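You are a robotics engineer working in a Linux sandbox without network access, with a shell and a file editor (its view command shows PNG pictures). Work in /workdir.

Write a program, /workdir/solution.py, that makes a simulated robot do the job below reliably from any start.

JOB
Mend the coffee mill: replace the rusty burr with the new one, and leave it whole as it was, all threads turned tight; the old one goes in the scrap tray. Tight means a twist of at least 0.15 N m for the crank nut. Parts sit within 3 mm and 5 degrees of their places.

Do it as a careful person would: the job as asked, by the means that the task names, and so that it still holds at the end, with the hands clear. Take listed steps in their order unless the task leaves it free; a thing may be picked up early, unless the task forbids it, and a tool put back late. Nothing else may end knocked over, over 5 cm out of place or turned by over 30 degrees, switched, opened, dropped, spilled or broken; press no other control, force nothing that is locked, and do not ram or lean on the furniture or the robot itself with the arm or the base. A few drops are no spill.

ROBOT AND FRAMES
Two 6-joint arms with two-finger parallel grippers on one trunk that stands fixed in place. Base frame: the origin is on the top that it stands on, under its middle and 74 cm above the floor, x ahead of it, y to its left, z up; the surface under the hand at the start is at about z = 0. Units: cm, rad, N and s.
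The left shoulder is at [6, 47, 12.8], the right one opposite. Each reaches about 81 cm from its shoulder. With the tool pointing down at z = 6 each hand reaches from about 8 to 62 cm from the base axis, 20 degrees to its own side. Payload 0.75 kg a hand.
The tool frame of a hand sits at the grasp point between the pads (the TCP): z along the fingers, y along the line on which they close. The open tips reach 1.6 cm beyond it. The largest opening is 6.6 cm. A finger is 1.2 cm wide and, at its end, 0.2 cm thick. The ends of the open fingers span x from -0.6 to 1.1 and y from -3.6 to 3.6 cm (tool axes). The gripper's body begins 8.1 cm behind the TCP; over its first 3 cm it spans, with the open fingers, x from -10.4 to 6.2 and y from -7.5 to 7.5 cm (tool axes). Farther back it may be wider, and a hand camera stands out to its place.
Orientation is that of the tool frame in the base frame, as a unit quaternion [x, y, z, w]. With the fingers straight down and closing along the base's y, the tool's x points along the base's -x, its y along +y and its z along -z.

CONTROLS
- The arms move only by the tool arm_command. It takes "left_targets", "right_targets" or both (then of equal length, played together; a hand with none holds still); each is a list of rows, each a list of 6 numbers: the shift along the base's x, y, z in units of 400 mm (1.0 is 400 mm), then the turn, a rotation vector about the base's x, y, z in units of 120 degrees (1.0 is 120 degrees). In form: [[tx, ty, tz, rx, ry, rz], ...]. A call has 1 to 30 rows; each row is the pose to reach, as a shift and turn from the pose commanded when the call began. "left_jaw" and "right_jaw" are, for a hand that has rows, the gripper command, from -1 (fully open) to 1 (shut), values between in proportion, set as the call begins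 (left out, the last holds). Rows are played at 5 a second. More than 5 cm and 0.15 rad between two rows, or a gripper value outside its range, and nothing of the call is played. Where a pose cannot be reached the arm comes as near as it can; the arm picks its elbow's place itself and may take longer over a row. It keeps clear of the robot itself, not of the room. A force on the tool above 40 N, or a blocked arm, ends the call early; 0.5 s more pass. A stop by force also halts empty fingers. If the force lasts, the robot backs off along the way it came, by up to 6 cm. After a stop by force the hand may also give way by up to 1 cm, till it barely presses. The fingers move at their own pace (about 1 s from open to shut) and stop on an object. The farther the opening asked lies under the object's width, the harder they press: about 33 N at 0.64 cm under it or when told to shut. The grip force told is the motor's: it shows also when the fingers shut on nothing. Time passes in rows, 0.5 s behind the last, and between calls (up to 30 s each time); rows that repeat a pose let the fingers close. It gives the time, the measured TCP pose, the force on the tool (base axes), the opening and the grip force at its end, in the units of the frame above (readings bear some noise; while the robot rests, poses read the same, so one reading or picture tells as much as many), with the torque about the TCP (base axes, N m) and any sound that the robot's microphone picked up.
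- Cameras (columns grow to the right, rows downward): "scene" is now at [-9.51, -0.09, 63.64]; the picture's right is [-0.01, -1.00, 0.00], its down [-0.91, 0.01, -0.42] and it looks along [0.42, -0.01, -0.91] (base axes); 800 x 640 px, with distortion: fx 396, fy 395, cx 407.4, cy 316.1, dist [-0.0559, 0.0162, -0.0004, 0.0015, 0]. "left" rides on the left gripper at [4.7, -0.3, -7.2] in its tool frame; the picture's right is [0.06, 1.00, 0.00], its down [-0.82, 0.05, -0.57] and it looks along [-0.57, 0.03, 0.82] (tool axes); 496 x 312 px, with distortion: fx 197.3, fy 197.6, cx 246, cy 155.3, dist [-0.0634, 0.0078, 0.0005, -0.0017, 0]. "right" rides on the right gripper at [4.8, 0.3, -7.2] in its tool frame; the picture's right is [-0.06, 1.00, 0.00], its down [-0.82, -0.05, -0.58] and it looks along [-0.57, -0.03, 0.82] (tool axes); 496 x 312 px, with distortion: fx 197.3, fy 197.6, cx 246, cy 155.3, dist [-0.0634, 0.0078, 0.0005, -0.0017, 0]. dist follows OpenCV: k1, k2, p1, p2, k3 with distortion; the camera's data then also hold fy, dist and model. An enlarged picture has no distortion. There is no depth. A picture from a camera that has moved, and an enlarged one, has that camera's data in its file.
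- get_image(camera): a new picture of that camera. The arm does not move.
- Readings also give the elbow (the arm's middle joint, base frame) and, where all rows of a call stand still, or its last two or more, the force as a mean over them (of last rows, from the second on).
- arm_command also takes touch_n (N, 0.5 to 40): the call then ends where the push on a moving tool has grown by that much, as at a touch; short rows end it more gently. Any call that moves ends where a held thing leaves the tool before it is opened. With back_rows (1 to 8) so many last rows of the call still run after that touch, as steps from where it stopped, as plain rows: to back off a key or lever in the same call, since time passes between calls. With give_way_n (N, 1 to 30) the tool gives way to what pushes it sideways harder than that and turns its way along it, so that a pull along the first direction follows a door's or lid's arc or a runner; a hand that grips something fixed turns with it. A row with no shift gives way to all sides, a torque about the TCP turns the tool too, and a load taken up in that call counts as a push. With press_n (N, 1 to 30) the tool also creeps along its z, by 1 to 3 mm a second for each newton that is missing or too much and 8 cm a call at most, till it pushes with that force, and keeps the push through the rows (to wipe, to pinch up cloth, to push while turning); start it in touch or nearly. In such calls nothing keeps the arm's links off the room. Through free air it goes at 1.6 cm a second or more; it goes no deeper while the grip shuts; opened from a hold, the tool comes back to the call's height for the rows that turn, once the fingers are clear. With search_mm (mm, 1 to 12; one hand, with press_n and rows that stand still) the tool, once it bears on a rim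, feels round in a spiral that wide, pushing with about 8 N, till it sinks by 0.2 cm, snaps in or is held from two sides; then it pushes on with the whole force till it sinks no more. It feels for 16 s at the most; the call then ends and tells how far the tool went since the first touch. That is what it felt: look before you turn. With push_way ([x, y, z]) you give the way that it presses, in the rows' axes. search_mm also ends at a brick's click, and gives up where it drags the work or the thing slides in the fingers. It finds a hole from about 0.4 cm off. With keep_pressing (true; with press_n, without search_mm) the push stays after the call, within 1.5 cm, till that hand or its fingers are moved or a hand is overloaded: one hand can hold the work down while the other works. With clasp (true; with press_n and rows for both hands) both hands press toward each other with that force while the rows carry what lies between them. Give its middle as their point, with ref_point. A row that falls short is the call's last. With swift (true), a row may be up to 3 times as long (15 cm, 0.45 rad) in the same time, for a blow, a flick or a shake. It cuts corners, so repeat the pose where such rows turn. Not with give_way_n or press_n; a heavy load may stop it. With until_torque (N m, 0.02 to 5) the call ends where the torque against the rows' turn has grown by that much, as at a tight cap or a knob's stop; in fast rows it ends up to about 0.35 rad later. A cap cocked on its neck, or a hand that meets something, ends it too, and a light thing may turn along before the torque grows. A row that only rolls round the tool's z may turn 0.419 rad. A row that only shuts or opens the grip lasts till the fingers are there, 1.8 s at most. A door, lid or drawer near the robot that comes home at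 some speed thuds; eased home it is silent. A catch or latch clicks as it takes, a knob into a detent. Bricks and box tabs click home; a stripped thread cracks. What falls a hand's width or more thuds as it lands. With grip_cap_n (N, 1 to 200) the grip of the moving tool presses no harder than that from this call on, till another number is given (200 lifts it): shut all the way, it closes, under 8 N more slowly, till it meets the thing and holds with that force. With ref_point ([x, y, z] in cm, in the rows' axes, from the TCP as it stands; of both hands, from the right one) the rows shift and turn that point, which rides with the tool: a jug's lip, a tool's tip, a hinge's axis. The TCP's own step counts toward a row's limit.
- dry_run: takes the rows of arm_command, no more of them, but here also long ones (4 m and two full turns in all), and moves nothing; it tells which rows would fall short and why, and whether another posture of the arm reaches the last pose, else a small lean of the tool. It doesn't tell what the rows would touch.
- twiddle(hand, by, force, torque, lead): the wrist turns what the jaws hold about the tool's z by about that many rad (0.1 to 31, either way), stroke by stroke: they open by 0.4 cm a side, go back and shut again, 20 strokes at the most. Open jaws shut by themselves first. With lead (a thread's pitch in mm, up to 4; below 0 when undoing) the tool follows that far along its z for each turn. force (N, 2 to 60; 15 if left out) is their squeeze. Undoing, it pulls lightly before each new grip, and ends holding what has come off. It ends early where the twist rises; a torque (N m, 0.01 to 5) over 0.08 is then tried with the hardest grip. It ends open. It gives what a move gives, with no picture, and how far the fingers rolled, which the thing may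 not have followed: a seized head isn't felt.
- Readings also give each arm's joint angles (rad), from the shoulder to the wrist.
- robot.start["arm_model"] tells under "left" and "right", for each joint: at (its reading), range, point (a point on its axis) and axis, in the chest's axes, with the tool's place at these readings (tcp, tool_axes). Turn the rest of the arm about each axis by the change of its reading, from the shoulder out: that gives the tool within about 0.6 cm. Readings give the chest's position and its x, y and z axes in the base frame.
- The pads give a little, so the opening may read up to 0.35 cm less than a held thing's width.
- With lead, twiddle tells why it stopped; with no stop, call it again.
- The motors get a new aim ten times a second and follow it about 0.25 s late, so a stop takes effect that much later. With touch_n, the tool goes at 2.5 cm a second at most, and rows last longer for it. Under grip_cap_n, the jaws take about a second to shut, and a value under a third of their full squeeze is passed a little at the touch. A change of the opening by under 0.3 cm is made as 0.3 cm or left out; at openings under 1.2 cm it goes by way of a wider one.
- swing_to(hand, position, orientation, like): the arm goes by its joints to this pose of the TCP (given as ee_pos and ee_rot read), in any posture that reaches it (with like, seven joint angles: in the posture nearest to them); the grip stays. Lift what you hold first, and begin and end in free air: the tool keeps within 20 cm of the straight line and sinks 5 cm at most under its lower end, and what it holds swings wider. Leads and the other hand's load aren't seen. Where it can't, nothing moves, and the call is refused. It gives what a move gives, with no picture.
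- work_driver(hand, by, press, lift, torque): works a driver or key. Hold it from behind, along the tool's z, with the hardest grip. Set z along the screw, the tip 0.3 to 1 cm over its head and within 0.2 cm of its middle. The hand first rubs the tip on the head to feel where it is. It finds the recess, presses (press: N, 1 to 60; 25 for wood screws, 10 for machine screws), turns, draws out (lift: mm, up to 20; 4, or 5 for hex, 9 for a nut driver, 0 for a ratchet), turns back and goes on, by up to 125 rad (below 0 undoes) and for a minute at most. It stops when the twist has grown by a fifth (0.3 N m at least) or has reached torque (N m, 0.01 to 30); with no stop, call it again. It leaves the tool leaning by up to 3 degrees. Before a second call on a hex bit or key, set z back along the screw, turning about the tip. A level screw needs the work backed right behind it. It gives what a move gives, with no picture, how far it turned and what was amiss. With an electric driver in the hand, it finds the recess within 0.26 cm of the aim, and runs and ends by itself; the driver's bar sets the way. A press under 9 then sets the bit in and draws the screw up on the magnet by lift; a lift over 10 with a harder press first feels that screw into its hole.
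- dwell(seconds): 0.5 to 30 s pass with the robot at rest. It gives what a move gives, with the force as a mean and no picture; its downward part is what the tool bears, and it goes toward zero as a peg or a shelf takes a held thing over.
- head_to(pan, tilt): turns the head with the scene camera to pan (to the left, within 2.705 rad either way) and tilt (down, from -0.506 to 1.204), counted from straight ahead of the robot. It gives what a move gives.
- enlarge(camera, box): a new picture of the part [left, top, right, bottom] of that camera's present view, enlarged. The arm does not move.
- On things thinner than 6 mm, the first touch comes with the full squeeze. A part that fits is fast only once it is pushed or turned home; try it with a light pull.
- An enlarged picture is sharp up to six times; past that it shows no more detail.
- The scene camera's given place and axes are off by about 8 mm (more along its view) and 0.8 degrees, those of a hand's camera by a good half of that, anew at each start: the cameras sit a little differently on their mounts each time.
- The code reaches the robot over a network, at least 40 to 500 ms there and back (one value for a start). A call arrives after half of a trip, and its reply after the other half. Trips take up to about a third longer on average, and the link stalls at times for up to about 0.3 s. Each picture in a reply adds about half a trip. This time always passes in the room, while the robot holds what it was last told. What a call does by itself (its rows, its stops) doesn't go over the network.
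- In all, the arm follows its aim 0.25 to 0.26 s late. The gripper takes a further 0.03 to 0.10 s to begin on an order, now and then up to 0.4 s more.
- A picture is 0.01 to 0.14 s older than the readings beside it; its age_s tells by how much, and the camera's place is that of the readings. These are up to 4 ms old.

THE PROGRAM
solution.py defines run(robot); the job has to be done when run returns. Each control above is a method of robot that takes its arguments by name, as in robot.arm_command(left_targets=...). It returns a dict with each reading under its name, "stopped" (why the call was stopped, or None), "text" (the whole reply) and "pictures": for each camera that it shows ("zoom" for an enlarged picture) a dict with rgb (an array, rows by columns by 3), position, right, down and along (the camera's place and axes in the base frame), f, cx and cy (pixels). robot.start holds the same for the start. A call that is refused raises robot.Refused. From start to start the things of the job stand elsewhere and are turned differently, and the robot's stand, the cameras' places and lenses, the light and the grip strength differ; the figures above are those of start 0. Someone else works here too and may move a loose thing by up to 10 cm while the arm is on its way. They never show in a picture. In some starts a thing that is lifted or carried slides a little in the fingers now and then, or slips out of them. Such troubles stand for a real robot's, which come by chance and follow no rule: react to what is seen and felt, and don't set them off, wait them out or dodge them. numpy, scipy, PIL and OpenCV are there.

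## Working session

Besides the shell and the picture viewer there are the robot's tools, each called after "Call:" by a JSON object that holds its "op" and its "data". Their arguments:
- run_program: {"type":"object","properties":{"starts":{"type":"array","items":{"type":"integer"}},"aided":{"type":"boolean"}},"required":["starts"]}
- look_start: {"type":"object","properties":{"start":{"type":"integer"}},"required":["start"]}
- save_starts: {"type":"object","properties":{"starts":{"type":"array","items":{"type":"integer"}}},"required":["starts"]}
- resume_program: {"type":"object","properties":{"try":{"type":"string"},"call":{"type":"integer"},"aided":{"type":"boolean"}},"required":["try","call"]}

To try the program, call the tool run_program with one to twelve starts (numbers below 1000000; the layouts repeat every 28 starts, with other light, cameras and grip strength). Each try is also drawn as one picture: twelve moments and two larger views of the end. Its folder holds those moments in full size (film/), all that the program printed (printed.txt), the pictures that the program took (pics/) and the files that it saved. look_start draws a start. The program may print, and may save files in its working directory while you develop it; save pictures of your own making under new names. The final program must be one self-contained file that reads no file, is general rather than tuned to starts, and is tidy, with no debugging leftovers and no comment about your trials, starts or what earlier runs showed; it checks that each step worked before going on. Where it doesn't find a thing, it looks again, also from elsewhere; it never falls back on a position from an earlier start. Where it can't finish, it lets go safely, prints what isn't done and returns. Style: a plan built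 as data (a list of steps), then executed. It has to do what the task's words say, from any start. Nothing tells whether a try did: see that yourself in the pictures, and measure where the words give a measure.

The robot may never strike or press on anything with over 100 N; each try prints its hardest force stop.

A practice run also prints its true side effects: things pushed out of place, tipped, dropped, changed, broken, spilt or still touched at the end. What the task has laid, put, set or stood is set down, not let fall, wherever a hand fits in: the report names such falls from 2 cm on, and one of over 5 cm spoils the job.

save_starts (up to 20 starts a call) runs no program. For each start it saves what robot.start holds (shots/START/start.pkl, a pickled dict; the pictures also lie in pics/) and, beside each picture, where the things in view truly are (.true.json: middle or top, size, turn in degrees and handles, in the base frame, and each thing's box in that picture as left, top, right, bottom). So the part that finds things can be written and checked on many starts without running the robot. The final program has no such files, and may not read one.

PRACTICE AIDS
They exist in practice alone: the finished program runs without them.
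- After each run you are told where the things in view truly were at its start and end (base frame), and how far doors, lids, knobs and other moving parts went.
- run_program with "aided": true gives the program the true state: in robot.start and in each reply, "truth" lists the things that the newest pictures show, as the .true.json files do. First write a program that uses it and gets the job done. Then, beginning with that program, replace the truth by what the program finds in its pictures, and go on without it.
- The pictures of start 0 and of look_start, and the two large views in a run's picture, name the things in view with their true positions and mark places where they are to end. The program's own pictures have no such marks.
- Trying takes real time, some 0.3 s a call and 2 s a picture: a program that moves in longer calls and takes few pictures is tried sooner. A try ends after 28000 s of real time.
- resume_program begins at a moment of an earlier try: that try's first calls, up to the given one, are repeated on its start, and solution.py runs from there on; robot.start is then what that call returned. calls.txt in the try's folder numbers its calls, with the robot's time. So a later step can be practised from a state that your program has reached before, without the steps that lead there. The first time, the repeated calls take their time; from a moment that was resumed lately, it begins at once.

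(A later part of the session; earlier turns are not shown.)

```bash
cd /workdir && cat models.py
```

```text
# ---------------------------------------------------------------- shapes (cm)

PLATE_Z = 7.27
TIP_Z = 17.14
KNOB_REACH = 4.6
MILL_BOX = [(x, y, z) for x in (-6.7, 6.7) for y in (-6.7, 6.7) for z in (0, PLATE_Z)]
SPINDLE = [(x, y, z) for x in (-1, 1) for y in (-1, 1) for z in (PLATE_Z, 18)]
KNOB = [(1.08, 0.7), (1.49, 1.1), (2.7, 1.1), (3.11, 0.69)]
CRANK_ARM = [(x, z) for x in (-0.62, 0.62) for z in (0.2, 0.66)]
CRANK_LEAN = rigid((0, 0, 0.056), (-0.047, 0, 0))
DOWN = rigid(turn=(0, np.pi, 0))


def solid(y, corners, count=16):
    """Points on circles (z, radius) about an upright axis at this y."""
    angles = np.arange(count) * 2 * np.pi / count
    return np.array([(r * np.cos(a), y + r * np.sin(a), z) for z, r in corners for a in angles])


def finger_outline(tool, opening):
    edges = (((0.918, 0.272, 1.367), (1.4, 1.281, -1.0), 25),
             ((-1.736, 0.452, -3.0), (-0.093, -0.003, 1.533), 30),
             ((0.053, -0.002, 1.535), (0.736, 0.005, 1.543), 8))
    curves = []
    for a, b, count in edges:
        a, b = np.add(a, (0, opening / 2, 0)), np.add(b, (0, opening / 2, 0))
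        curves += [line("dark", tool, a, b, count), line("dark", tool, b * (1, -1, 1), a * (1, -1, 1), count)]
    return curves


def cover_fingers(shot, tool, opening):
    finger = np.array([(0.88, 0, 1.55), (0.92, 0.27, 1.37), (1.8, 2.2, -3),
                       (-0.09, 0, 1.53), (-1.74, 0.45, -3), (-1.74, 2.5, -3)])
    for side in (1, -1):
        shot.cover(carry(tool, (finger + (0, opening / 2, 0)) * (1, side, 1)))


def hand_points(opening):
    """Points on the fingers and on the underside of the gripper's body, in the tool frame."""
    levels = ((1.6, 0.6, 0.2), (0, 1.0, 0.9), (-1.5, 1.4, 1.6), (-3, 1.8, 2.5), (-5.5, 2.0, 3.5))
    fingers = [(x * wide, side * (opening / 2 + y * thick), z)
               for z, wide, thick in levels for x in (-1, 0, 1) for y in (0, 1) for side in (-1, 1)]
    return np.vstack([fingers, grid((8.3, 2.075), (7.5, 1.875), (0, 1)) + (-2.1, 0, -8.1)])


def body_outline(mill, hopper):
    """The mill's two plates against the work top."""
    eye, bevel, curves = inv(mill)[:3, 3], 0.25, []
    for half, low, high, other_z, other_half in ((5.99, 6.43, PLATE_Z, 0.3, 6.75), (6.61, 0, 1.0, 7.0, 6.15)):
        for quarter in range(4):
            side = mill @ placed((0, 0, 0), quarter * np.pi / 2)
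            z = low + bevel if inv(side)[0, 3] > half else high - bevel
            edge = line("teal", side, (half - bevel, half - 0.3, z), (half - bevel, 0.3 - half, z), 40, swell=bevel)
            sight = carry(inv(mill), edge.points) - eye
            sight = sight[:, :2] / sight[:, 2:]
            edge.seen = np.abs(eye[:2] + sight * (other_z - eye[2])).max(axis=1) > other_half
            if hopper:
                edge.seen &= np.linalg.norm(eye[:2] + sight * (12.6 - eye[2]), axis=1) > 4.55
            curves.append(edge)
    return curves


def tip_outline(mill):
    """The threaded end of the spindle."""
    return [circle("any", mill, 0.298, TIP_Z, 24), circle("any", mill, 0.395, 16.98, 24, -1),
            *flanks("any", mill, (15.9, 0.395), (16.98, 0.395), 8)]


def teeth(kind, pose, inner, outer, z, facing=None, **options):
    """An edge of a disc with twelve teeth: all round, or where its "flanks" or its "half" face the camera."""
    a = np.arange(1, 26) * np.pi / 12
    corners = np.column_stack([np.cos(a), np.sin(a)]) * np.where(np.arange(25) % 2, inner, outer)[:, None]
    runs = np.repeat(corners[:-1] - corners[1:], 2, axis=0)
    points = np.repeat(corners[1:], 2, axis=0) + runs * np.tile([0.3, 0.7], 24)[:, None]
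    outward = points if facing == "half" else runs[:, ::-1] * (-1, 1)
    seen = np.sum((inv(pose)[:2, 3] - points * (facing != "half")) * outward, axis=1) > 0 if facing else True
    return Curve(kind, carry(pose, np.insert(points, 2, z, axis=1)), unit(runs) @ pose[:3, :2].T, seen, **options)


def bore(pose, z):
    return [circle("any", pose, 0.572, z, 32), circle("any", pose, 0.452, z - 0.12, 24, weight=0.5)]


def rim(pose):
    return [circle("brass", pose, 4.295, 5.52, 80, -1, swell=0.08), circle("any", pose, 4.295, 4.6, 80, 1, swell=0.08)]


def nut_outline(pose):
    return [circle("any", pose, 1.204, 1.7, 48, 1), circle("any", pose, 1.246, 1.68, 48, -1),
            circle("any", pose, 0.444, 1.7, 32), circle("any", pose, 1.26, 0.42, 48, 1, weight=0.5)]


def crank_outline(pose):
    """The crank, leaning towards its knob as it does when it rests."""
    pose = pose @ CRANK_LEAN
    knob = pose @ rigid((0, KNOB_REACH, 0))
    return [circle("any", pose, 1.178, 1.39, 48), circle("any", pose, 1.19, 0.0, 48, 1, weight=0.5), *bore(pose, 1.4),
            line("any", pose, (0.63, 3.4, 0.6), (0.63, 1.4, 0.6), 12),
            line("any", pose, (-0.63, 1.4, 0.6), (-0.63, 3.4, 0.6), 12),
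            circle("warm", knob, 1.1, 2.32, 32, -1, False), circle("any", knob, 0.7, 3.06, 24, 0, False, weight=0.5)]


def ring_outline(pose):
    return [teeth("any", pose, 1.642, 1.904, 0.98), teeth("dark", pose, 1.642, 1.904, 0.015, "flanks"), *bore(pose, 1.0)]


def sleeve_outline(pose):
    return [circle("any", pose, 0.9, 1.78, 48), circle("any", pose, 0.89, 0.0, 48, 1), *bore(pose, 1.8),
            *flanks("any", pose, (0.1, 0.9), (1.7, 0.9), 6)]


def hopper_outline(pose):
    curves = [circle("any", pose, 0.867, 4.39, 32), circle("any", pose, 2.04, 2.54, 48), *bore(pose, 4.4), *rim(pose)]
    for third in (1, 3, 5):
        spoke = pose @ placed((0, 0, 3.77), third * np.pi / 3)
        curves += [line("any", spoke, (1.1, 0.18, 0), (2.8, 0.18, 0), 10), line("any", spoke, (2.8, -0.18, 0), (1.1, -0.18, 0), 10)]
    return curves


def worn_burr_outline(pose):
    return [circle("any", pose, 0.886, 2.97, 48), circle("warm", pose, 1.855, 0.0, 64, 1), *bore(pose, 3.0)]


def sharp_burr_outline(pose):
    return [circle("any", pose, 0.886, 2.97, 48), teeth("any", pose, 1.629, 1.985, 0.02, "half", weight=1.5), *bore(pose, 3.0)]


class Part:
    """A piece of the mill, with its frame at the foot of its bore.

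    outline, colour: how it looks when it stands. seat: the height of its foot on the mill.
    height, width: of its hub. grip: the TCP's height over its foot in a grip.
    period: the turn after which it looks the same, if it is not round. profile: its (z, radius) corners.
    falls: the other ways it can lie, each with its turns about x and y in degrees, and the point
    (y, z) and the width at which it is then gripped.
    """

    def __init__(self, name, outline, colour, seat, height, width, grip, period, profile, falls):
        self.name, self.outline, self.colour, self.period, self.falls = name, outline, colour, period, falls
        self.seat, self.height, self.width, self.grip = seat, height, width, grip
        self.crank = name == "crank"
        self.bodies = [(0, profile)] + [(KNOB_REACH, KNOB)] * self.crank
        self.hull = np.vstack([solid(y, corners) for y, corners in self.bodies])
        self.place = self.fall = self.home_yaw = None
        self.tumbled = False

    def middle(self):
        """The point of the work top under its middle."""
        return carry(self.place, self.hull.mean(axis=0)) * (1, 1, 0)

    def pieces(self):
        """The convex pieces of its shape."""
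        pieces = [solid(y, pair) for y, corners in self.bodies for pair in zip(corners, corners[1:])]
        return pieces + [[(x, y, z) for x, z in CRANK_ARM for y in (0, 5)]] * self.crank

    def shape_outline(self, pose):
        """The edges of its shape that the camera sees, however it lies."""
        curves = [circle("any", pose, 0.5, z, 14) for z in (0, self.bodies[0][1][-1][0]) if z <= self.height]
        curves += [line("any", pose, (x, 1.2, z), (x, 5, z), 10) for x, z in CRANK_ARM if self.crank]
        for y, corners in self.bodies:
            body = pose @ rigid((0, y, 0))
            curves += [circle("any", body, r, z, 24 if r < 2 else 48) for z, r in corners]
            for low, high in zip(corners, corners[1:]):
                if high[0] > low[0]:
                    curves += flanks("any", body, low, high, 3 if high[0] < low[0] + 0.75 else 8)
        points = carry(inv(pose), np.concatenate([c.points for c in curves]))
        rays = points[:, None] + unit(inv(pose)[:3, 3] - points)[:, None] * np.geomspace(0.15, 7, 14)[:, None]
        clear = np.ones(len(points), bool)
        for y, corners in self.bodies:
            radius = np.interp(rays[..., 2], *np.transpose(corners), 0, 0)
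            clear &= np.all(np.hypot(rays[..., 0], rays[..., 1] - y) > radius - 0.03, axis=1)
        for curve, seen in zip(curves, np.split(clear, np.cumsum([len(c.points) for c in curves]))):
            curve.seen = curve.seen & seen
        return curves


def make_parts():
    hub, falls = [(2.0, 1.05), (2.0, 0.9), (3.0, 0.9)], [(112, 0, 0, 2.5, 1.9), (180, 0, 0, 0.3, 3.7)]
    return {row[0]: Part(*row) for row in (
        ("nut", nut_outline, is_brass, 15.87, 1.7, 2.5, 1.9, None,
         [(0, 0.78), (0.41, 0.78), (0.41, 1.27), (1.7, 1.27)], [(90, 0, 0, 1.05, 2.5), (180, 0, 0, 1.0, 2.5)]),
        ("crank", crank_outline, is_steel, 14.47, 1.4, 2.4, 1.85, 2 * np.pi,
         [(0, 1.19), (1.4, 1.19)], [(0, 90, 4.6, 2.1, 2.2), (0, -90, 4.6, 2.1, 2.2), (20, 180, 0, 0.6, 2.4)]),
        ("ring", ring_outline, is_iron, 13.47, 1.0, 3.8, 1.72, np.pi / 6,
         [(0, 1.8), (1.0, 1.8)], []),
        ("sleeve", sleeve_outline, is_steel, 11.67, 1.8, 1.8, 2.05, None,
         [(0, 0.9), (1.8, 0.9)], [(90, 0, 0, 0.9, 1.8)]),
        ("hopper", hopper_outline, is_brass, PLATE_Z, 4.4, 1.8, 5.2, 2 * np.pi / 3,
         [(0, 2.22), (2.7, 2.22), (4.67, 4.37), (5.6, 4.37)], [(68, 0, 0, 4.1, 1.8), (180, 0, 0, 1.0, 4.4)]),
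        ("rusty burr", worn_burr_outline, is_rust, PLATE_Z, 3.0, 1.8, 3.75, None, [(0, 1.87), *hub], falls),
        ("new burr", sharp_burr_outline, is_steel, PLATE_Z, 3.0, 1.8, 3.75, np.pi / 6, [(0, 1.58), (0, 1.87), *hub], falls))}


# ---------------------------------------------------------------- finding things

CELL = 0.4
MAP = np.stack(np.meshgrid(np.arange(-6, 50, CELL), np.arange(-56, 56, CELL), indexing="ij"), axis=-1)


def refine(shot, outline, guess, pivot, doubt, start=None, reaches=(5, 3, 2, 2)):
    """Fits a pose in the camera's frame. doubt is the covariance of the guess's nudge."""
    root = np.linalg.cholesky(doubt)
    start = None if start is None else np.linalg.solve(root, start)
    fit = Fit(lambda u: [(shot, c) for c in outline(nudged(guess, root @ u, pivot))], np.ones(6), start, reaches)
    fit.nudge, fit.doubt = root @ fit.x, root @ np.linalg.inv(fit.info) @ root.T
    fit.pose = nudged(guess, fit.nudge, pivot)
    return fit


def peaks(points, scores, apart, count):
    """The indices of the best points that lie apart from each other."""
    scores, found = scores.copy(), []
    while len(found) < count and scores.max() > 0:
        found.append(int(np.argmax(scores)))
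        scores[np.linalg.norm(points - points[found[-1]], axis=1) < apart] = 0
    return found


def colour_scores(shot, colour, points, shifts):
    """For each shift, the share of the points that it lays on this colour."""
    scores = []
    for some in np.array_split(shifts, len(shifts) // 20000 + 1):
        uv = shot.project(points[:, None] + some)
        seen = shot.within(uv)
        scores.append(np.sum(colour(shot.colours(uv)) * seen, axis=0) / np.maximum(seen.sum(axis=0), len(points) / 2))
    return np.concatenate(scores)


def find_part(shot, part, guess, reach, spread, turn=0.0):
    """The best fit of the part within reach (x, y, z) and turn of a guess in the camera's frame, or None."""
    pixel = np.linalg.norm(carry(guess, (0, 0, part.height))) / shot.f
    shifts = grid((reach[0], 1.5 * pixel), (reach[1], 1.5 * pixel), (reach[2], 0.12))
    face = carry(guess, solid(0, [(part.height, 0.285 + 0.23 * part.width)], 10))
    likeness = colour_scores(shot, part.colour, face, shifts @ guess[:3, :3].T)
    if max(reach) > 1:
        shifts, likeness = shifts[likeness > 0.3], likeness[likeness > 0.3]
        ground = carry(guess, solid(0, [(part.height / 2, part.hull[:, 0].max() + 1.2)], 10))
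        likeness -= colour_scores(shot, part.colour, ground, shifts @ guess[:3, :3].T)
    best = np.argsort(-likeness)[:30000]
    shifts, likeness = shifts[best], likeness[best]
    if not len(shifts):
        return None
    round_edges = [c for c in part.outline(guess) if not part.period or c.round]
    scores = shift_scores(shot, round_edges, shifts @ guess[:3, :3].T) + (0.3 if max(reach) > 1 else 0.05) * likeness
    yaws = grid((min(turn, part.period / 2), 0.05))[:, 0] if part.period else [0.0]
    near, fits = grid((2 * pixel, pixel), (2 * pixel, pixel), (0, 1)), []
    for index in peaks(shifts, scores, 0.3, 3):
        tries = []
        for yaw in yaws:
            pose = guess @ placed(shifts[index], yaw)
            score = shift_scores(shot, part.outline(pose), near @ guess[:3, :3].T)
            tries.append((score.max(), rigid(guess[:3, :3] @ near[np.argmax(score)]) @ pose))
        pose = max(tries, key=lambda t: t[0])[1]
        start = np.r_[0, 0, shifts[index, 2], 0, 0, 0]
        fit = refine(shot, part.outline, pose @ rigid(-start[:3]), part.height, np.diag(np.square(spread)), start, (3, 2, 2))
        fit.fall = None
        fits.append(fit)
    return max(fits, key=lambda fit: fit.support, default=None)


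def filling(shot, part, pose):
    """How much more the picture differs from its ground just inside the part's shape than just outside."""
    mask = np.zeros(shot.clear.shape, np.uint8)
    for piece in part.pieces():
        cv2.fillConvexPoly(mask, cv2.convexHull(np.int32(np.round(shot.project(carry(pose, piece))))), 1)
    depth = cv2.distanceTransform(mask, cv2.DIST_L2, 3) - cv2.distanceTransform(1 - mask, cv2.DIST_L2, 3)
    inner, outer, ground = (np.log(shot.rgb[(np.abs(depth - at) < width) & (shot.clear > 0)] + 0.04)
                            for at, width in ((3.5, 2.5), (-3.5, 2.5), (-12, 8)))
    if min(len(inner), len(outer), len(ground)) < 20:
        return 0.0

    def strange(colours):
        change = colours - np.median(ground, axis=0)
        return np.mean(np.maximum(ramp(change.std(axis=1), 0.015, 0.04), ramp(np.abs(change.mean(axis=1) + 0.2), 0.55, 0.8)))

    return strange(inner) - strange(outer)


def find_fallen(shot, part, point, reach, fall):
    """Fits of the part, fallen that way within reach of a point of the work top."""
    view = inv(shot.pose)
    pixel = np.linalg.norm(carry(view, point)) / shot.f
    cells = grid((reach, 2.5 * pixel), (reach, 2.5 * pixel), (0, 1))
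    y, corners = part.bodies[-1]
    core = np.array([0, y, np.average([z for z, _ in corners], weights=[r ** 2 for _, r in corners])])
    rest = rigid(turn=(np.radians(fall[0]), 0, 0)) @ rigid(turn=(0, np.radians(fall[1]), 0)) @ rigid(-core)
    rest = raised(rest, -carry(rest, part.hull)[:, 2].min())
    patch = unit(grid((1, 1), (1, 1), (0, 1))) * 0.6 * max(r for _, r in corners)
    uv = shot.project(carry(view, point + carry(rest, core) + patch[:, None] + cells))
    colours = shot.colours(uv)
    likeness = (is_brass if part.crank else part.colour)(colours) + 0.5 * ramp(light(colours).std(axis=0), 0.02, 0.08)
    likeness = np.mean(likeness * shot.within(uv), axis=0)
    best = np.argsort(-likeness)[:6000]
    shifts, fits = cells[best[likeness[best] > 0.3]], []
    if not len(shifts):
        return fits
    yaws = np.linspace(0, 2 * np.pi, 48 if part.crank else 1 if fall[0] == 180 else 24, endpoint=False)
    outlines = [[curve.thinned(2) for curve in part.shape_outline(view @ placed(point, yaw) @ rest)] for yaw in yaws]
    scores = np.concatenate([shift_scores(shot, curves, shifts @ view[:3, :3].T, 2) for curves in outlines])
    tries = np.array([(*shift[:2], np.cos(yaw), np.sin(yaw)) for yaw in yaws for shift in shifts])
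    for x, y, cos, sin in tries[peaks(tries, scores, 0.8, 5)]:
        fit = refine(shot, lambda pose: part.shape_outline(pose @ rest), view @ placed(point + (x, y, 0), np.arctan2(sin, cos)),
                     0, np.diag(np.square([0.3, 0.3, 0.2, 0.015, 0.015, 0.12])), None, (4, 3, 3, 2))
        fit.pose, fit.fall = fit.pose @ rest, fall
        fits.append(fit)
    return fits


def find_loose(shot, part, point, reach):
    """Fits of a loose part within reach of a point of the work top, the best first."""
    view = inv(shot.pose)
    coarse = shot.coarser(np.linalg.norm(carry(view, point)) / 0.06)
    fits = [find_part(shot, part, view @ placed(point), (reach, reach, 0), [0.3, 0.3, 0.25, 0.01, 0.01, 0.1], np.pi)]
    for fall in part.falls * part.tumbled:
        fits += find_fallen(coarse, part, np.asarray(point, float), reach, fall)
    fits = [fit for fit in fits if fit and fit.support > 15]
    for fit in fits:
        fit.score = fit.share + 0.5 * filling(coarse, part, fit.pose)
    return sorted(fits, key=lambda fit: -fit.score)


def fit_mount(shot, opening, given):
    """The true pose of a hand's camera in its tool frame, from the outline of the fingers."""
    def mount(x):
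        return rigid(x[:3]) @ given @ rigid(turn=x[3:])

    shifts = grid((1.2, 0.06), (1.2, 0.06), (0, 1))
    shift = shifts[np.argmax(shift_scores(shot, finger_outline(inv(given), opening), shifts, 3))]
    fit = Fit(lambda x: [(shot, c) for c in finger_outline(inv(mount(x)), opening)],
              [0.4] * 3 + [0.006] * 3, np.r_[-given[:3, :3] @ shift, 0, 0, 0], (14, 10, 8, 5, 3, 2, 2))
    return mount(fit.x), fit


def find_mill(shot, outline, guess, doubt):
    """Fits the mill, searching as far round the guess as its doubt asks: first its plates, then its lean."""
    def best(starts, reaches):
        fits = [refine(shot, outline, guess, 12, doubt, start, reaches) for start in starts]
        return max(fits, key=lambda fit: fit.support * fit.share)

    plates = np.array([[1, 0, 0, 0, -7, 0], [0, 1, 0, 7, 0, 0], [0, 0, 0, 0, 0, 1]])
    spread = plates @ doubt @ plates.T
    sigma = np.sqrt(np.diag(spread))
    if sigma[:2].max() < 0.25:
        return best([None], (6, 4, 3, 2, 2))
    step = 4 * np.linalg.norm(carry(guess, (0, 0, PLATE_Z))) / shot.f
    shifts = grid((min(3.5 * sigma[0], 12), step), (min(3.5 * sigma[1], 12), step), (0, 1))
    tries, scores = [], []
    for yaw in grid((min(3 * sigma[2], 0.75), 0.06))[:, 0]:
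        curves = [c.thinned(4) for c in outline(guess @ placed((0, 0, 0), yaw)) if len(c.points) >= 40]
        scores.append(shift_scores(shot, curves, shifts @ guess[:3, :3].T, 5) + 1e-6)
        tries.append(shifts + (0, 0, yaw))
    tries = np.concatenate(tries)
    fit = best(tries[peaks(tries * (1, 1, 6), np.concatenate(scores), 0.7, 5)] @ inv(spread) @ plates @ doubt,
               (14, 10, 8, 6, 4, 3, 2, 2))
    if fit.share > 0.8 or doubt[3, 3] < 0.01 ** 2:
        return fit
    return best([fit.nudge + (7 * b, -7 * a, 0, a, b, 0) for a, b in grid((0.08, 0.04), (0.08, 0.04))], (10, 8, 6, 4, 3, 2, 2))


def top_view(shot, z, image=None):
    """The picture, or an image made from it, on the cells of the map, taken to lie at height z."""
    uv = shot.project(carry(inv(shot.pose), np.dstack([MAP, np.full(MAP.shape[:2], z)])))
    return cv2.remap(shot.rgb if image is None else image, np.float32(uv), None, cv2.INTER_LINEAR)


def cells_of(points):
    """The row and the column of the map under each point."""
    cells = np.int32(np.round((points[..., :2] - MAP[0, 0]) / CELL))
    return np.clip(cells[..., 0], 0, MAP.shape[0] - 1), np.clip(cells[..., 1], 0, MAP.shape[1] - 1)


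def overlap(heights, points):
    """How deep the points reach into what stands on the map."""
    heights = heights[cells_of(points)]
    return np.sqrt(np.sum(np.clip(heights - points[..., 2], 0, 1) * (heights > 0), axis=-1))


def mill_in_scene(shot, hopper):
    """The mill's place from its teal plate and, if that is on it, its brass hopper; or None."""
    def outline(mill):
        return body_outline(mill, hopper) + rim(mill @ rigid((0, 0, PLATE_Z))) * hopper

    likeness = cv2.GaussianBlur(is_teal(top_view(shot, PLATE_Z)), (0, 0), 4 / CELL)
    if hopper:
        likeness *= cv2.GaussianBlur(is_brass(top_view(shot, 12.9)), (0, 0), 3 / CELL)
    guess = inv(shot.pose) @ rigid((*MAP.reshape(-1, 2)[np.argmax(likeness)], 0))
    fit = find_mill(shot, outline, guess, np.diag(np.square([2, 2, 0.5, 0.015, 0.015, 0.25])))
    mill = shot.pose @ fit.pose
    return placed(carry(mill, (0, 0, 8)) * (1, 1, 0), yaw_of(mill)) if fit.share > 0.4 else None


def tray_in_scene(shot):
    """The middle of the red scrap tray's floor, or None."""
    red = cv2.morphologyEx(np.uint8(is_red(top_view(shot, 2.0)) > 0.5), cv2.MORPH_CLOSE, np.ones((5, 5)))
    count, labels = cv2.connectedComponents(red)
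    if count < 2:
        return None
    cells = MAP[labels == np.argmax(np.bincount(labels.ravel())[1:]) + 1]
    return np.r_[cv2.minAreaRect(np.float32(cells))[0], 0.4] if len(cells) * CELL ** 2 > 90 else None


def bare_cells(shot, covered, dark):
    """Where the picture shows bare work top; the answers for covered and for dark cells are given."""
    colours = cv2.blur(top_view(shot, 0), (2, 2))
    bare = (np.abs(warmth(colours)) < 0.22) & (greenness(colours) > -0.11)
    bare = np.where(top_view(shot, 0, shot.clear) == 0, covered, np.where(light(colours) < 0.4, dark, bare))
    return cv2.medianBlur(np.uint8(bare), 3) > 0


def widened(image, radius):
    size = 2 * round(radius / CELL) + 1
    return cv2.dilate(np.float32(image), cv2.getStructuringElement(cv2.MORPH_ELLIPSE, (size, size)))


def detail(shot):
    """How much fine detail the picture shows round each cell of the map."""
    fine = light(np.abs(cv2.GaussianBlur(shot.rgb, (0, 0), 1) - cv2.GaussianBlur(shot.rgb, (0, 0), 2.5)))
    return top_view(shot, 1, cv2.GaussianBlur(fine * shot.clear, (0, 0), 4))
```

```bash
cd /workdir && cat arm.py dev.py
```

```text
# ---------------------------------------------------------------- the arms

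JOINTS = [0, 1, 3, 4, 5, 6]
ARM_LENGTH = 59.0
HAND_LENGTH = 20.0


class Mishap(Exception):
    """Something did not go as expected."""


def between(a, b, pace, turn_pace, least=1):
    """Evenly spaced poses after a, up to b."""
    step = gap(b, a)
    count = max(least, int(np.ceil(max(np.linalg.norm(step[:3]) / pace, np.linalg.norm(step[3:]) / turn_pace))))
    return [moved(a, step * (i + 1) / count) for i in range(count)]


def upright(point, yaw=0.0):
    """A tool pose with the fingers down; the camera looks from behind towards yaw."""
    return placed(point, yaw) @ DOWN


def rows_of(steps):
    return (np.array(steps) / np.repeat([40, np.radians(120)], 3)).tolist()


class Arm:
    """Moves one arm through true poses, allowing for its joints' offsets, sag and friction."""

    def __init__(self, robot, name):
        self.robot, self.name, self.side = robot, name, 1 if name == "left" else -1
        self.model = robot.start["arm_model"][name]
        self.chest = rigid(robot.start["chest position"])
        self.shoulder = carry(self.chest, self.model["point"][1])
        self.offsets, self.trim, self.way = np.zeros(6), np.zeros(6), np.zeros(6)
        self.note(robot.start)
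        self.sync()

    def note(self, reply):
        self.last, key = reply, self.name + "_"
        self.read = rigid(reply[key + "ee_pos"], Rotation.from_quat(reply[key + "ee_rot"]).as_rotvec())
        self.angles = np.array(reply[key + "joint angles"])[JOINTS]
        self.opening = reply[key + "opening"]
        return reply

    def chain(self, angles):
        """The tool's pose at these angles, and how it shifts and turns for one rad of each joint."""
        pose, axes, points = self.chest, [], []
        for i, angle in zip(JOINTS, angles):
            axis, point = unit(np.array(self.model["axis"][i])), np.array(self.model["point"][i])
            axes.append(pose[:3, :3] @ axis)
            points.append(carry(pose, point))
            pose = pose @ rigid(point, axis * (angle - self.model["at"][i])) @ rigid(-point)
        pose = pose @ rigid(self.model["tcp"], Rotation.from_matrix(np.transpose(self.model["tool_axes"])).as_rotvec())
        return pose, np.vstack([np.cross(axes, pose[:3, 3] - points).T, np.transpose(axes)])

    def bias(self, angles, offsets):
        """What takes a pose as it is read to the true one."""
        return self.chain(angles + offsets)[0] @ inv(self.chain(angles)[0])

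    @property
    def pose(self):
        return self.bias(self.angles, self.offsets) @ self.read

    def yaw(self, pose):
        """The yaw of a tool pose, counted within the wrist's range."""
        x, y = pose[:2, 3] - self.shoulder[:2]
        return np.arctan2(y, x) + wrap(yaw_of(pose @ DOWN) - np.arctan2(y, x))

    def ceiling(self, pose):
        """How high the TCP gets over the place of this pose, with the fingers down."""
        room = ARM_LENGTH ** 2 - np.sum((pose[:2, 3] - self.shoulder[:2]) ** 2)
        return self.shoulder[2] - HAND_LENGTH + np.sqrt(max(room, 0))

    def lead(self, slopes, way):
        """How far each joint's aim must lie from it, to move that way against weight and friction."""
        reach = np.linalg.norm(slopes[:2, 0])
        middle = np.array([0, -0.52 * reach, -5, 0, 0, 0])
        friction = np.array([2.5, 2 + 0.42 * reach, 6, 2.5, 5, 3.5])
        return (middle + friction * way) / 1000 + self.trim

    def resting_aim(self):
        """The command that keeps the arm where it is."""
        slopes = self.chain(self.angles)[1]
        return moved(self.read, slopes @ self.lead(slopes, 0))

    def sync(self):
        """Makes the commanded pose a known one."""
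        self.aim = self.resting_aim()
        self.note(self.robot.swing_to(hand=self.name, position=self.aim[:3, 3].tolist(),
                                      orientation=Rotation.from_matrix(self.aim[:3, :3]).as_quat().tolist(),
                                      like=self.last[self.name + "_joint angles"]))

    def command(self, steps, opening=None, **options):
        """Plays shifts and turns from the commanded pose; tells whether all were played."""
        if opening is not None:
            options[self.name + "_jaw"] = float(np.clip(1 - opening / 3.3, -1, 1))
        options[self.name + "_targets"] = rows_of(steps)
        stopped = self.note(self.robot.arm_command(**options))["stopped"]
        if "out of reach" in self.last["text"]:
            self.sync()
            raise Mishap(f"the {self.name} hand falls short")
        self.aim = self.resting_aim() if stopped else moved(self.aim, steps[-1])
        if stopped and not ("until_torque" in options and "torque" in stopped):
            raise Mishap(stopped)
        return not stopped

    def trace(self, path):
        """For each true pose of a path: the pose as it would read, the joints' angles and their slopes."""
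        angles, residue = self.angles, gap(self.read, self.chain(self.angles)[0])
        for pose in path:
            for _ in range(2):
                read = inv(self.bias(angles, self.offsets)) @ pose
                end, slopes = self.chain(angles)
                angles = angles + np.clip(np.linalg.solve(slopes, gap(read, end) - residue), -0.3, 0.3)
            yield read, angles, slopes

    def reaches(self, path):
        """Tells whether the arm can follow the path, and does so without straightening its wrist."""
        reads, angles, _ = zip(*self.trace(path))
        if min(each[4] for each in angles) < 0.25:
            return False
        steps = [gap(read, self.aim) for read in reads[::-(len(reads) // 20 + 1)][::-1]]
        return "short" not in self.robot.dry_run(**{self.name + "_targets": rows_of(steps)})["text"]

    def follow(self, path, rest=True, **options):
        """Moves through true poses, one a row. With rest, each joint ends in the middle of its friction."""
        mark, aims = self.angles, [self.aim]
        for read, angles, slopes in self.trace(path):
            turned = np.abs(angles - mark) > 0.003
            self.way = np.where(turned, np.sign(angles - mark), self.way)
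            mark = np.where(turned, angles, mark)
            aims += between(aims[-1], moved(read, slopes @ self.lead(slopes, self.way)), 4.9, 0.145)
        aims = aims[1:] + aims[-1:]
        if rest:
            self.way = np.zeros(6)
            aims.append(moved(read, slopes @ self.lead(slopes, 0)))
        while aims:
            turns = np.abs([self.yaw(aim) - self.yaw(self.aim) for aim in aims[:30]])
            count = int(np.argmax(turns > 2.8)) or len(turns)
            self.command([gap(aim, self.aim) for aim in aims[:count]], **options)
            aims = aims[count:]

    def line(self, a, b, pace):
        """Poses after a, up to b, turning the way that the wrist allows."""
        turn = self.yaw(b) - self.yaw(a)
        unturned = moved(b, np.r_[0, 0, 0, 0, 0, -turn])
        poses = between(a, unturned, pace, 0.12, max(1, int(np.ceil(abs(turn) / 0.125))))
        return [moved(pose, np.r_[0, 0, 0, 0, 0, turn * (i + 1) / len(poses)]) for i, pose in enumerate(poses)]

    def go(self, *poses, pace=3.0, **options):
        path = [self.pose]
        for pose in poses:
            path += self.line(path[-1], pose, pace)
        self.follow(path[1:], **options)

    def settle(self, goal, within, tries=6):
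        """Comes at the goal again and again, every joint moving, till it is within so much of it."""
        for count in range(tries):
            miss, slopes = gap(goal, self.pose), self.chain(self.angles)[1]
            if np.linalg.norm(miss[:2]) < within and abs(miss[2]) < 2.5 * within:
                return
            if count:
                share = 0.25 + 0.5 * ramp(np.linalg.norm(miss[:3]), 0.2, 0.5)
                self.trim = np.clip(self.trim + share * np.linalg.solve(slopes, np.clip(miss, -0.6, 0.6)), -0.02, 0.02)
            back = moved(goal, -slopes @ [0.010, 0, 0.02, 0.012, -0.025, 0.012])
            self.follow([*between(self.pose, back, 3, 0.12), back, *between(back, goal, 9, 9, 3)])

    def lower(self, goal, pace):
        """Goes down to the goal, and on by what it falls short."""
        self.go(goal, pace=pace)
        short = self.pose[2, 3] - goal[2, 3]
        if short > 0.12:
            self.go(raised(goal, -min(short, 0.35)))

    def roll(self, angle, rise=0.0, pace=0.3, **options):
        """Turns the last joint alone, anticlockwise as seen from above."""
        count = int(np.ceil(abs(angle) / pace))
        whole = np.r_[0, 0, rise, -self.aim[:3, 2] * angle]
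        return self.command([whole * min(i + 1, count) / count for i in range(count + 1)], **options)

    def jaws(self, opening, **options):
        self.command(np.zeros((2, 6)), opening=opening, **options)


class Hand(Arm):
    """An arm with its camera. Each sight of the mill improves joint offsets, camera mount and the mill's place."""

    def __init__(self, robot, name):
        pic = robot.start["pictures"][name]
        shot = Shot(pic)
        self.given = inv(rigid(robot.start[name + "_ee_pos"], Rotation.from_quat(robot.start[name + "_ee_rot"]).as_rotvec())) @ shot.pose
        super().__init__(robot, name)
        self.mount = fit_mount(shot, self.opening, self.given)[0]
        self.lens = shot
        self.mill, self.stand = np.eye(4), np.zeros(3)
        self.doubt = np.diag(np.square([0.015, 0.015, 0.02, 0.035, 0.035, 0.035, 0, 0, 0] + [0.04] * 3 + [0.006] * 3))
        self.part = self.hold = self.width = self.lay = None

    def expect(self, mill):
        """Takes the scene camera's word for where the mill stands."""
        self.mill, self.stand = mill, np.r_[mill[:2, 3], yaw_of(mill)]
        self.doubt[6:9] = self.doubt[:, 6:9] = 0
        self.doubt[6:9, 6:9] = np.diag(np.square([1.1, 1.1, 0.012]))

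    def holds(self):
        return self.part is not None and abs(self.opening - self.width) < 0.45

    def look(self, points, margin):
        """A picture from the hand of these points and a margin round them, with the camera's true pose."""
        points = carry(inv(self.pose @ self.mount), points)
        box = self.lens.box_round(points, margin)
        shot = Shot(self.robot.enlarge(camera=self.name, box=box)["pictures"]["zoom"], self.lens.top)
        self.read = shot.pose @ inv(self.given)
        shot.pose = self.pose @ self.mount
        cover_fingers(shot, inv(self.mount), self.opening)
        return shot

    def sight(self, shot, outline, shifted=False):
        """Fits the mill in a picture just taken; tells whether it was there."""
        def seen(state):
            camera = self.bias(self.angles, state[:6]) @ self.read @ rigid(state[9:12], state[12:]) @ self.mount
            return inv(camera) @ placed((*state[6:8], 0), state[8]) @ rigid((0, 0, 12))

        state = np.r_[self.offsets, self.stand, np.zeros(6)]
        doubt = self.doubt + np.diag(np.square([0.0004] * 6 + ([4, 4, 0.25] if shifted else [0.03, 0.03, 0.002]) + [0] * 6))
        middle = seen(state)
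        slopes = np.column_stack([gap(inv(middle) @ seen(state + 1e-4 * e), np.eye(4)) / 1e-4 for e in np.eye(15)])
        prior = slopes @ doubt @ slopes.T + np.diag(np.square([0.03] * 3 + [0.002] * 3))
        fit = find_mill(shot, outline, middle @ rigid((0, 0, -12)), prior)
        if fit.share < 0.62 or fit.support < (60 if shifted else 15):
            return False
        gain = doubt @ slopes.T @ inv(prior)
        self.offsets, self.stand, shift, turn = np.split(state + gain @ fit.nudge, [6, 9, 12])
        self.mount = rigid(shift, turn) @ self.mount
        self.doubt = doubt - gain @ (prior - fit.doubt) @ gain.T
        shot.pose = self.pose @ self.mount
        mill = shot.pose @ fit.pose
        self.mill = placed(carry(mill, (0, 0, 15)) - (0, 0, 15), yaw_of(mill))
        return True

    def route(self, goal):
        """The way up, across and down to the goal, high over the mill where it leads near it."""
        start, hang = self.pose, max(1.6, *carry(self.hold, self.part.hull)[:, 2]) if self.part else 1.6
        across = self.line(start, goal, 3.0)
        near = min(np.linalg.norm(pose[:2, 3] - self.mill[:2, 3]) for pose in [start, *across]) < 13.5
        level = hang + (TIP_Z + 1.8 if near else 7.0)
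        path = [start.copy(), *across]
        for pose in path:
            pose[2, 3] = min(max(pose[2, 3], level), self.ceiling(pose))
        return [*between(start, path[0], 3, 0.12), *path[1:], *between(path[-1], goal, 3, 0.12)]

    def travel(self, goal, **options):
        self.follow(self.route(goal), **options)


# ======== development wrapper
import pickle, time, traceback, io, types
np.set_printoptions(precision=2,suppress=True,linewidth=200)
D=types.SimpleNamespace(n=0,calls=0,truth=None,t=0,job=None,pic=None,loose=False)
NAMES={'nut':'crank nut','crank':'mill crank','ring':'setting ring','sleeve':'spacer sleeve','hopper':'bean hopper','rusty burr':'rusty burr','new burr':'new burr'}
def log(*a):
    with open('log.txt','a') as f: print(*[round(float(x),2) if isinstance(x,(float,np.floating)) else x for x in a],file=f)
def tru(name):
    for t in D.truth or []:
        if t['name']==NAMES.get(name,name) and 'centre' in t: return f"TRUE {t['centre']} y{t['yaw']:.0f} t{t['tilt']} z{t['foot_top_z'][0]}"
    return ''
def dbg(tag,*a):
    if a and isinstance(a[0],Arm):
        s=a[0];r=s.last;k=s.name
        e=f"err={gap(s.pose,a[1])*[1,1,1,57.3,57.3,57.3]}" if len(a)>1 else f"yaw={np.degrees(s.yaw(s.pose)):.0f}"
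        log(f" {tag} {k[0]} c{D.calls} t={D.t:.0f} p={s.pose[:3,3]} {e} F={np.array(r[k+'_wrist_force'])} Tz={r[k+'_torque'][2]} o={s.opening} g={r[k+'_gripper_force']} {r['stopped'] or ''} {r.get('sound') or ''}")
    else: log(' '+tag,*a)
class Spy:
    def __init__(s,robot): s.r=robot;s.start=robot.start;s.Refused=robot.Refused
    def __getattr__(s,k):
        def call(**kw):
            r=getattr(s.r,k)(**kw);D.calls+=1;D.t=r.get('time_s',D.t)
            for l in r['text'].split('\n'):
                if 'sound' in l.lower() or 'heard' in l.lower() or 'short' in l.lower(): log('   TEXT',D.calls,l[:200])
            if r.get('pictures'):
                D.n+=1;p=dict(list(r['pictures'].values())[0]);D.truth=r.get('truth');p.update(truth=D.truth,tag=D.step+' '+kw['camera'][0],t=D.t,calls=[]);D.pic=p
                h=D.job and dict(left=D.job.hands[0],right=D.job.hands[1]).get(kw['camera'])
                if h: p['top']=h.lens.top;p['hand']=dict(name=h.name,angles=h.angles,offsets=h.offsets,mount=h.mount,given=h.given,opening=h.opening,hold=h.hold,part=h.part and h.part.name,mill=h.mill,aim=h.aim)
                dump()
            return r
        return call
def dump(): pickle.dump(D.pic,open(f'p{D.n:03d}.pkl','wb'))
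_find_part=find_part
def find_part(shot,part,guess,*a):
    f=_find_part(shot,part,guess,*a);held=[h for h in D.job.hands if h.part is part]
    D.pic['calls'].append(dict(kind='held' if held else 'part',part=part.name,guess=guess,args=a,pose=shot.pose,clear=np.packbits(shot.clear),fit=f and f.pose,mount=held[0].mount if held else None));dump()
    if D.loose: return f
    if f is None: log(f'  p{D.n} {part.name} NONE',tru(part.name));return f
    Q=(held[0].mount if held else shot.pose)@f.pose
    log(f"  p{D.n} {'held' if held else 'see'} {part.name} sh={f.share:.2f} su={f.support:.0f} {Q[:3,3]} {np.degrees(np.r_[Q[:2,2],yaw_of(Q)]).round(1)}",tru(part.name))
    return f
_find_loose=find_loose
def find_loose(shot,part,point,reach):
    D.loose=True;F=_find_loose(shot,part,point,reach);D.loose=False
    D.pic['calls'].append(dict(kind='loose',part=part.name,point=point,reach=reach,tumbled=part.tumbled,pose=shot.pose,clear=np.packbits(shot.clear),fit=F[0].pose if F else None,fall=F[0].fall if F else None));dump()
    if not F: log(f'  p{D.n} {D.pic["tag"][-1]} loose {part.name} NONE',tru(part.name));return F
    f=F[0];Q=shot.pose@f.pose;G=[g for g in F if g.fall!=f.fall]
    log(f"  p{D.n} {D.pic['tag'][-1]} loose {part.name} r{reach:.0f} sh={f.share:.2f} sc={f.score:.2f}",f"next={G[0].score:.2f}" if G else '',f.fall[:2] if f.fall else 'up',Q[:3,3],f"y{np.degrees(yaw_of(Q)):.0f}",tru(part.name))
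    return F
_find_mill=find_mill
def find_mill(shot,outline,guess,doubt):
    f=_find_mill(shot,outline,guess,doubt);D.mf=f
    if D.job and D.pic: D.pic['calls'].append(dict(kind='mill',guess=guess,doubt=doubt,stack=[p.name for p in D.job.stack],rise=D.job.rise,clear=np.packbits(shot.clear),fit=f.pose,pose=shot.pose));dump()
    return f
_sight=Hand.sight
def sight(s,shot,outline,shifted=False):
    ok=_sight(s,shot,outline,shifted);f=D.mf
    log(f"  p{D.n} mill {s.name[0]} {'' if ok else 'FAIL'}{'SHIFTED' if shifted else ''} sh={f.share:.2f} su={f.support:.0f} d={f.nudge*[1,1,1,57.3,57.3,57.3]} at={s.mill[:3,3]} {np.degrees(yaw_of(s.mill)):.1f}",tru('coffee mill'))
    return ok
Hand.sight=sight
class Pk(pickle.Pickler):
    def persistent_id(s,o):
        if isinstance(o,Spy): return 'robot'
        if o is DOWN: return 'DOWN'
        if isinstance(o,(type,types.FunctionType)) and globals().get(getattr(o,'__name__','')) is o and o.__module__==__name__: return o.__name__
def run(robot):
    spy=Spy(robot);first=0;D.step='init'
    if RESUME:
        u=pickle.Unpickler(open(RESUME,'rb'));u.persistent_load=lambda k:spy if k=='robot' else globals()[k]
        job,first,D.n,D.calls,spy.start=u.load()
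        for h in job.hands: h.lens=Shot(spy.start['pictures'][h.name])
    else: job=Job(spy)
    D.job=job
    try:
        for i,(step,name) in list(enumerate(PLAN))[first:LAST]:
            D.step=f'{step} {name}';log(f'STEP {i} {D.step} call={D.calls} t={D.t:.0f} pics={D.n}')
            Pk(open(f's{i}.pkl','wb')).dump((job,i,D.n,D.calls,spy.start))
            if not job.do(step,name): log('GAVE UP');job.give_up();break
        log(f'END call={D.calls} t={D.t:.0f} pics={D.n}',*[np.degrees(h.offsets) for h in job.hands])
        Pk(open(f's{i+1}.pkl','wb')).dump((job,i+1,D.n,D.calls,spy.start))
    except Exception: log(traceback.format_exc())
```

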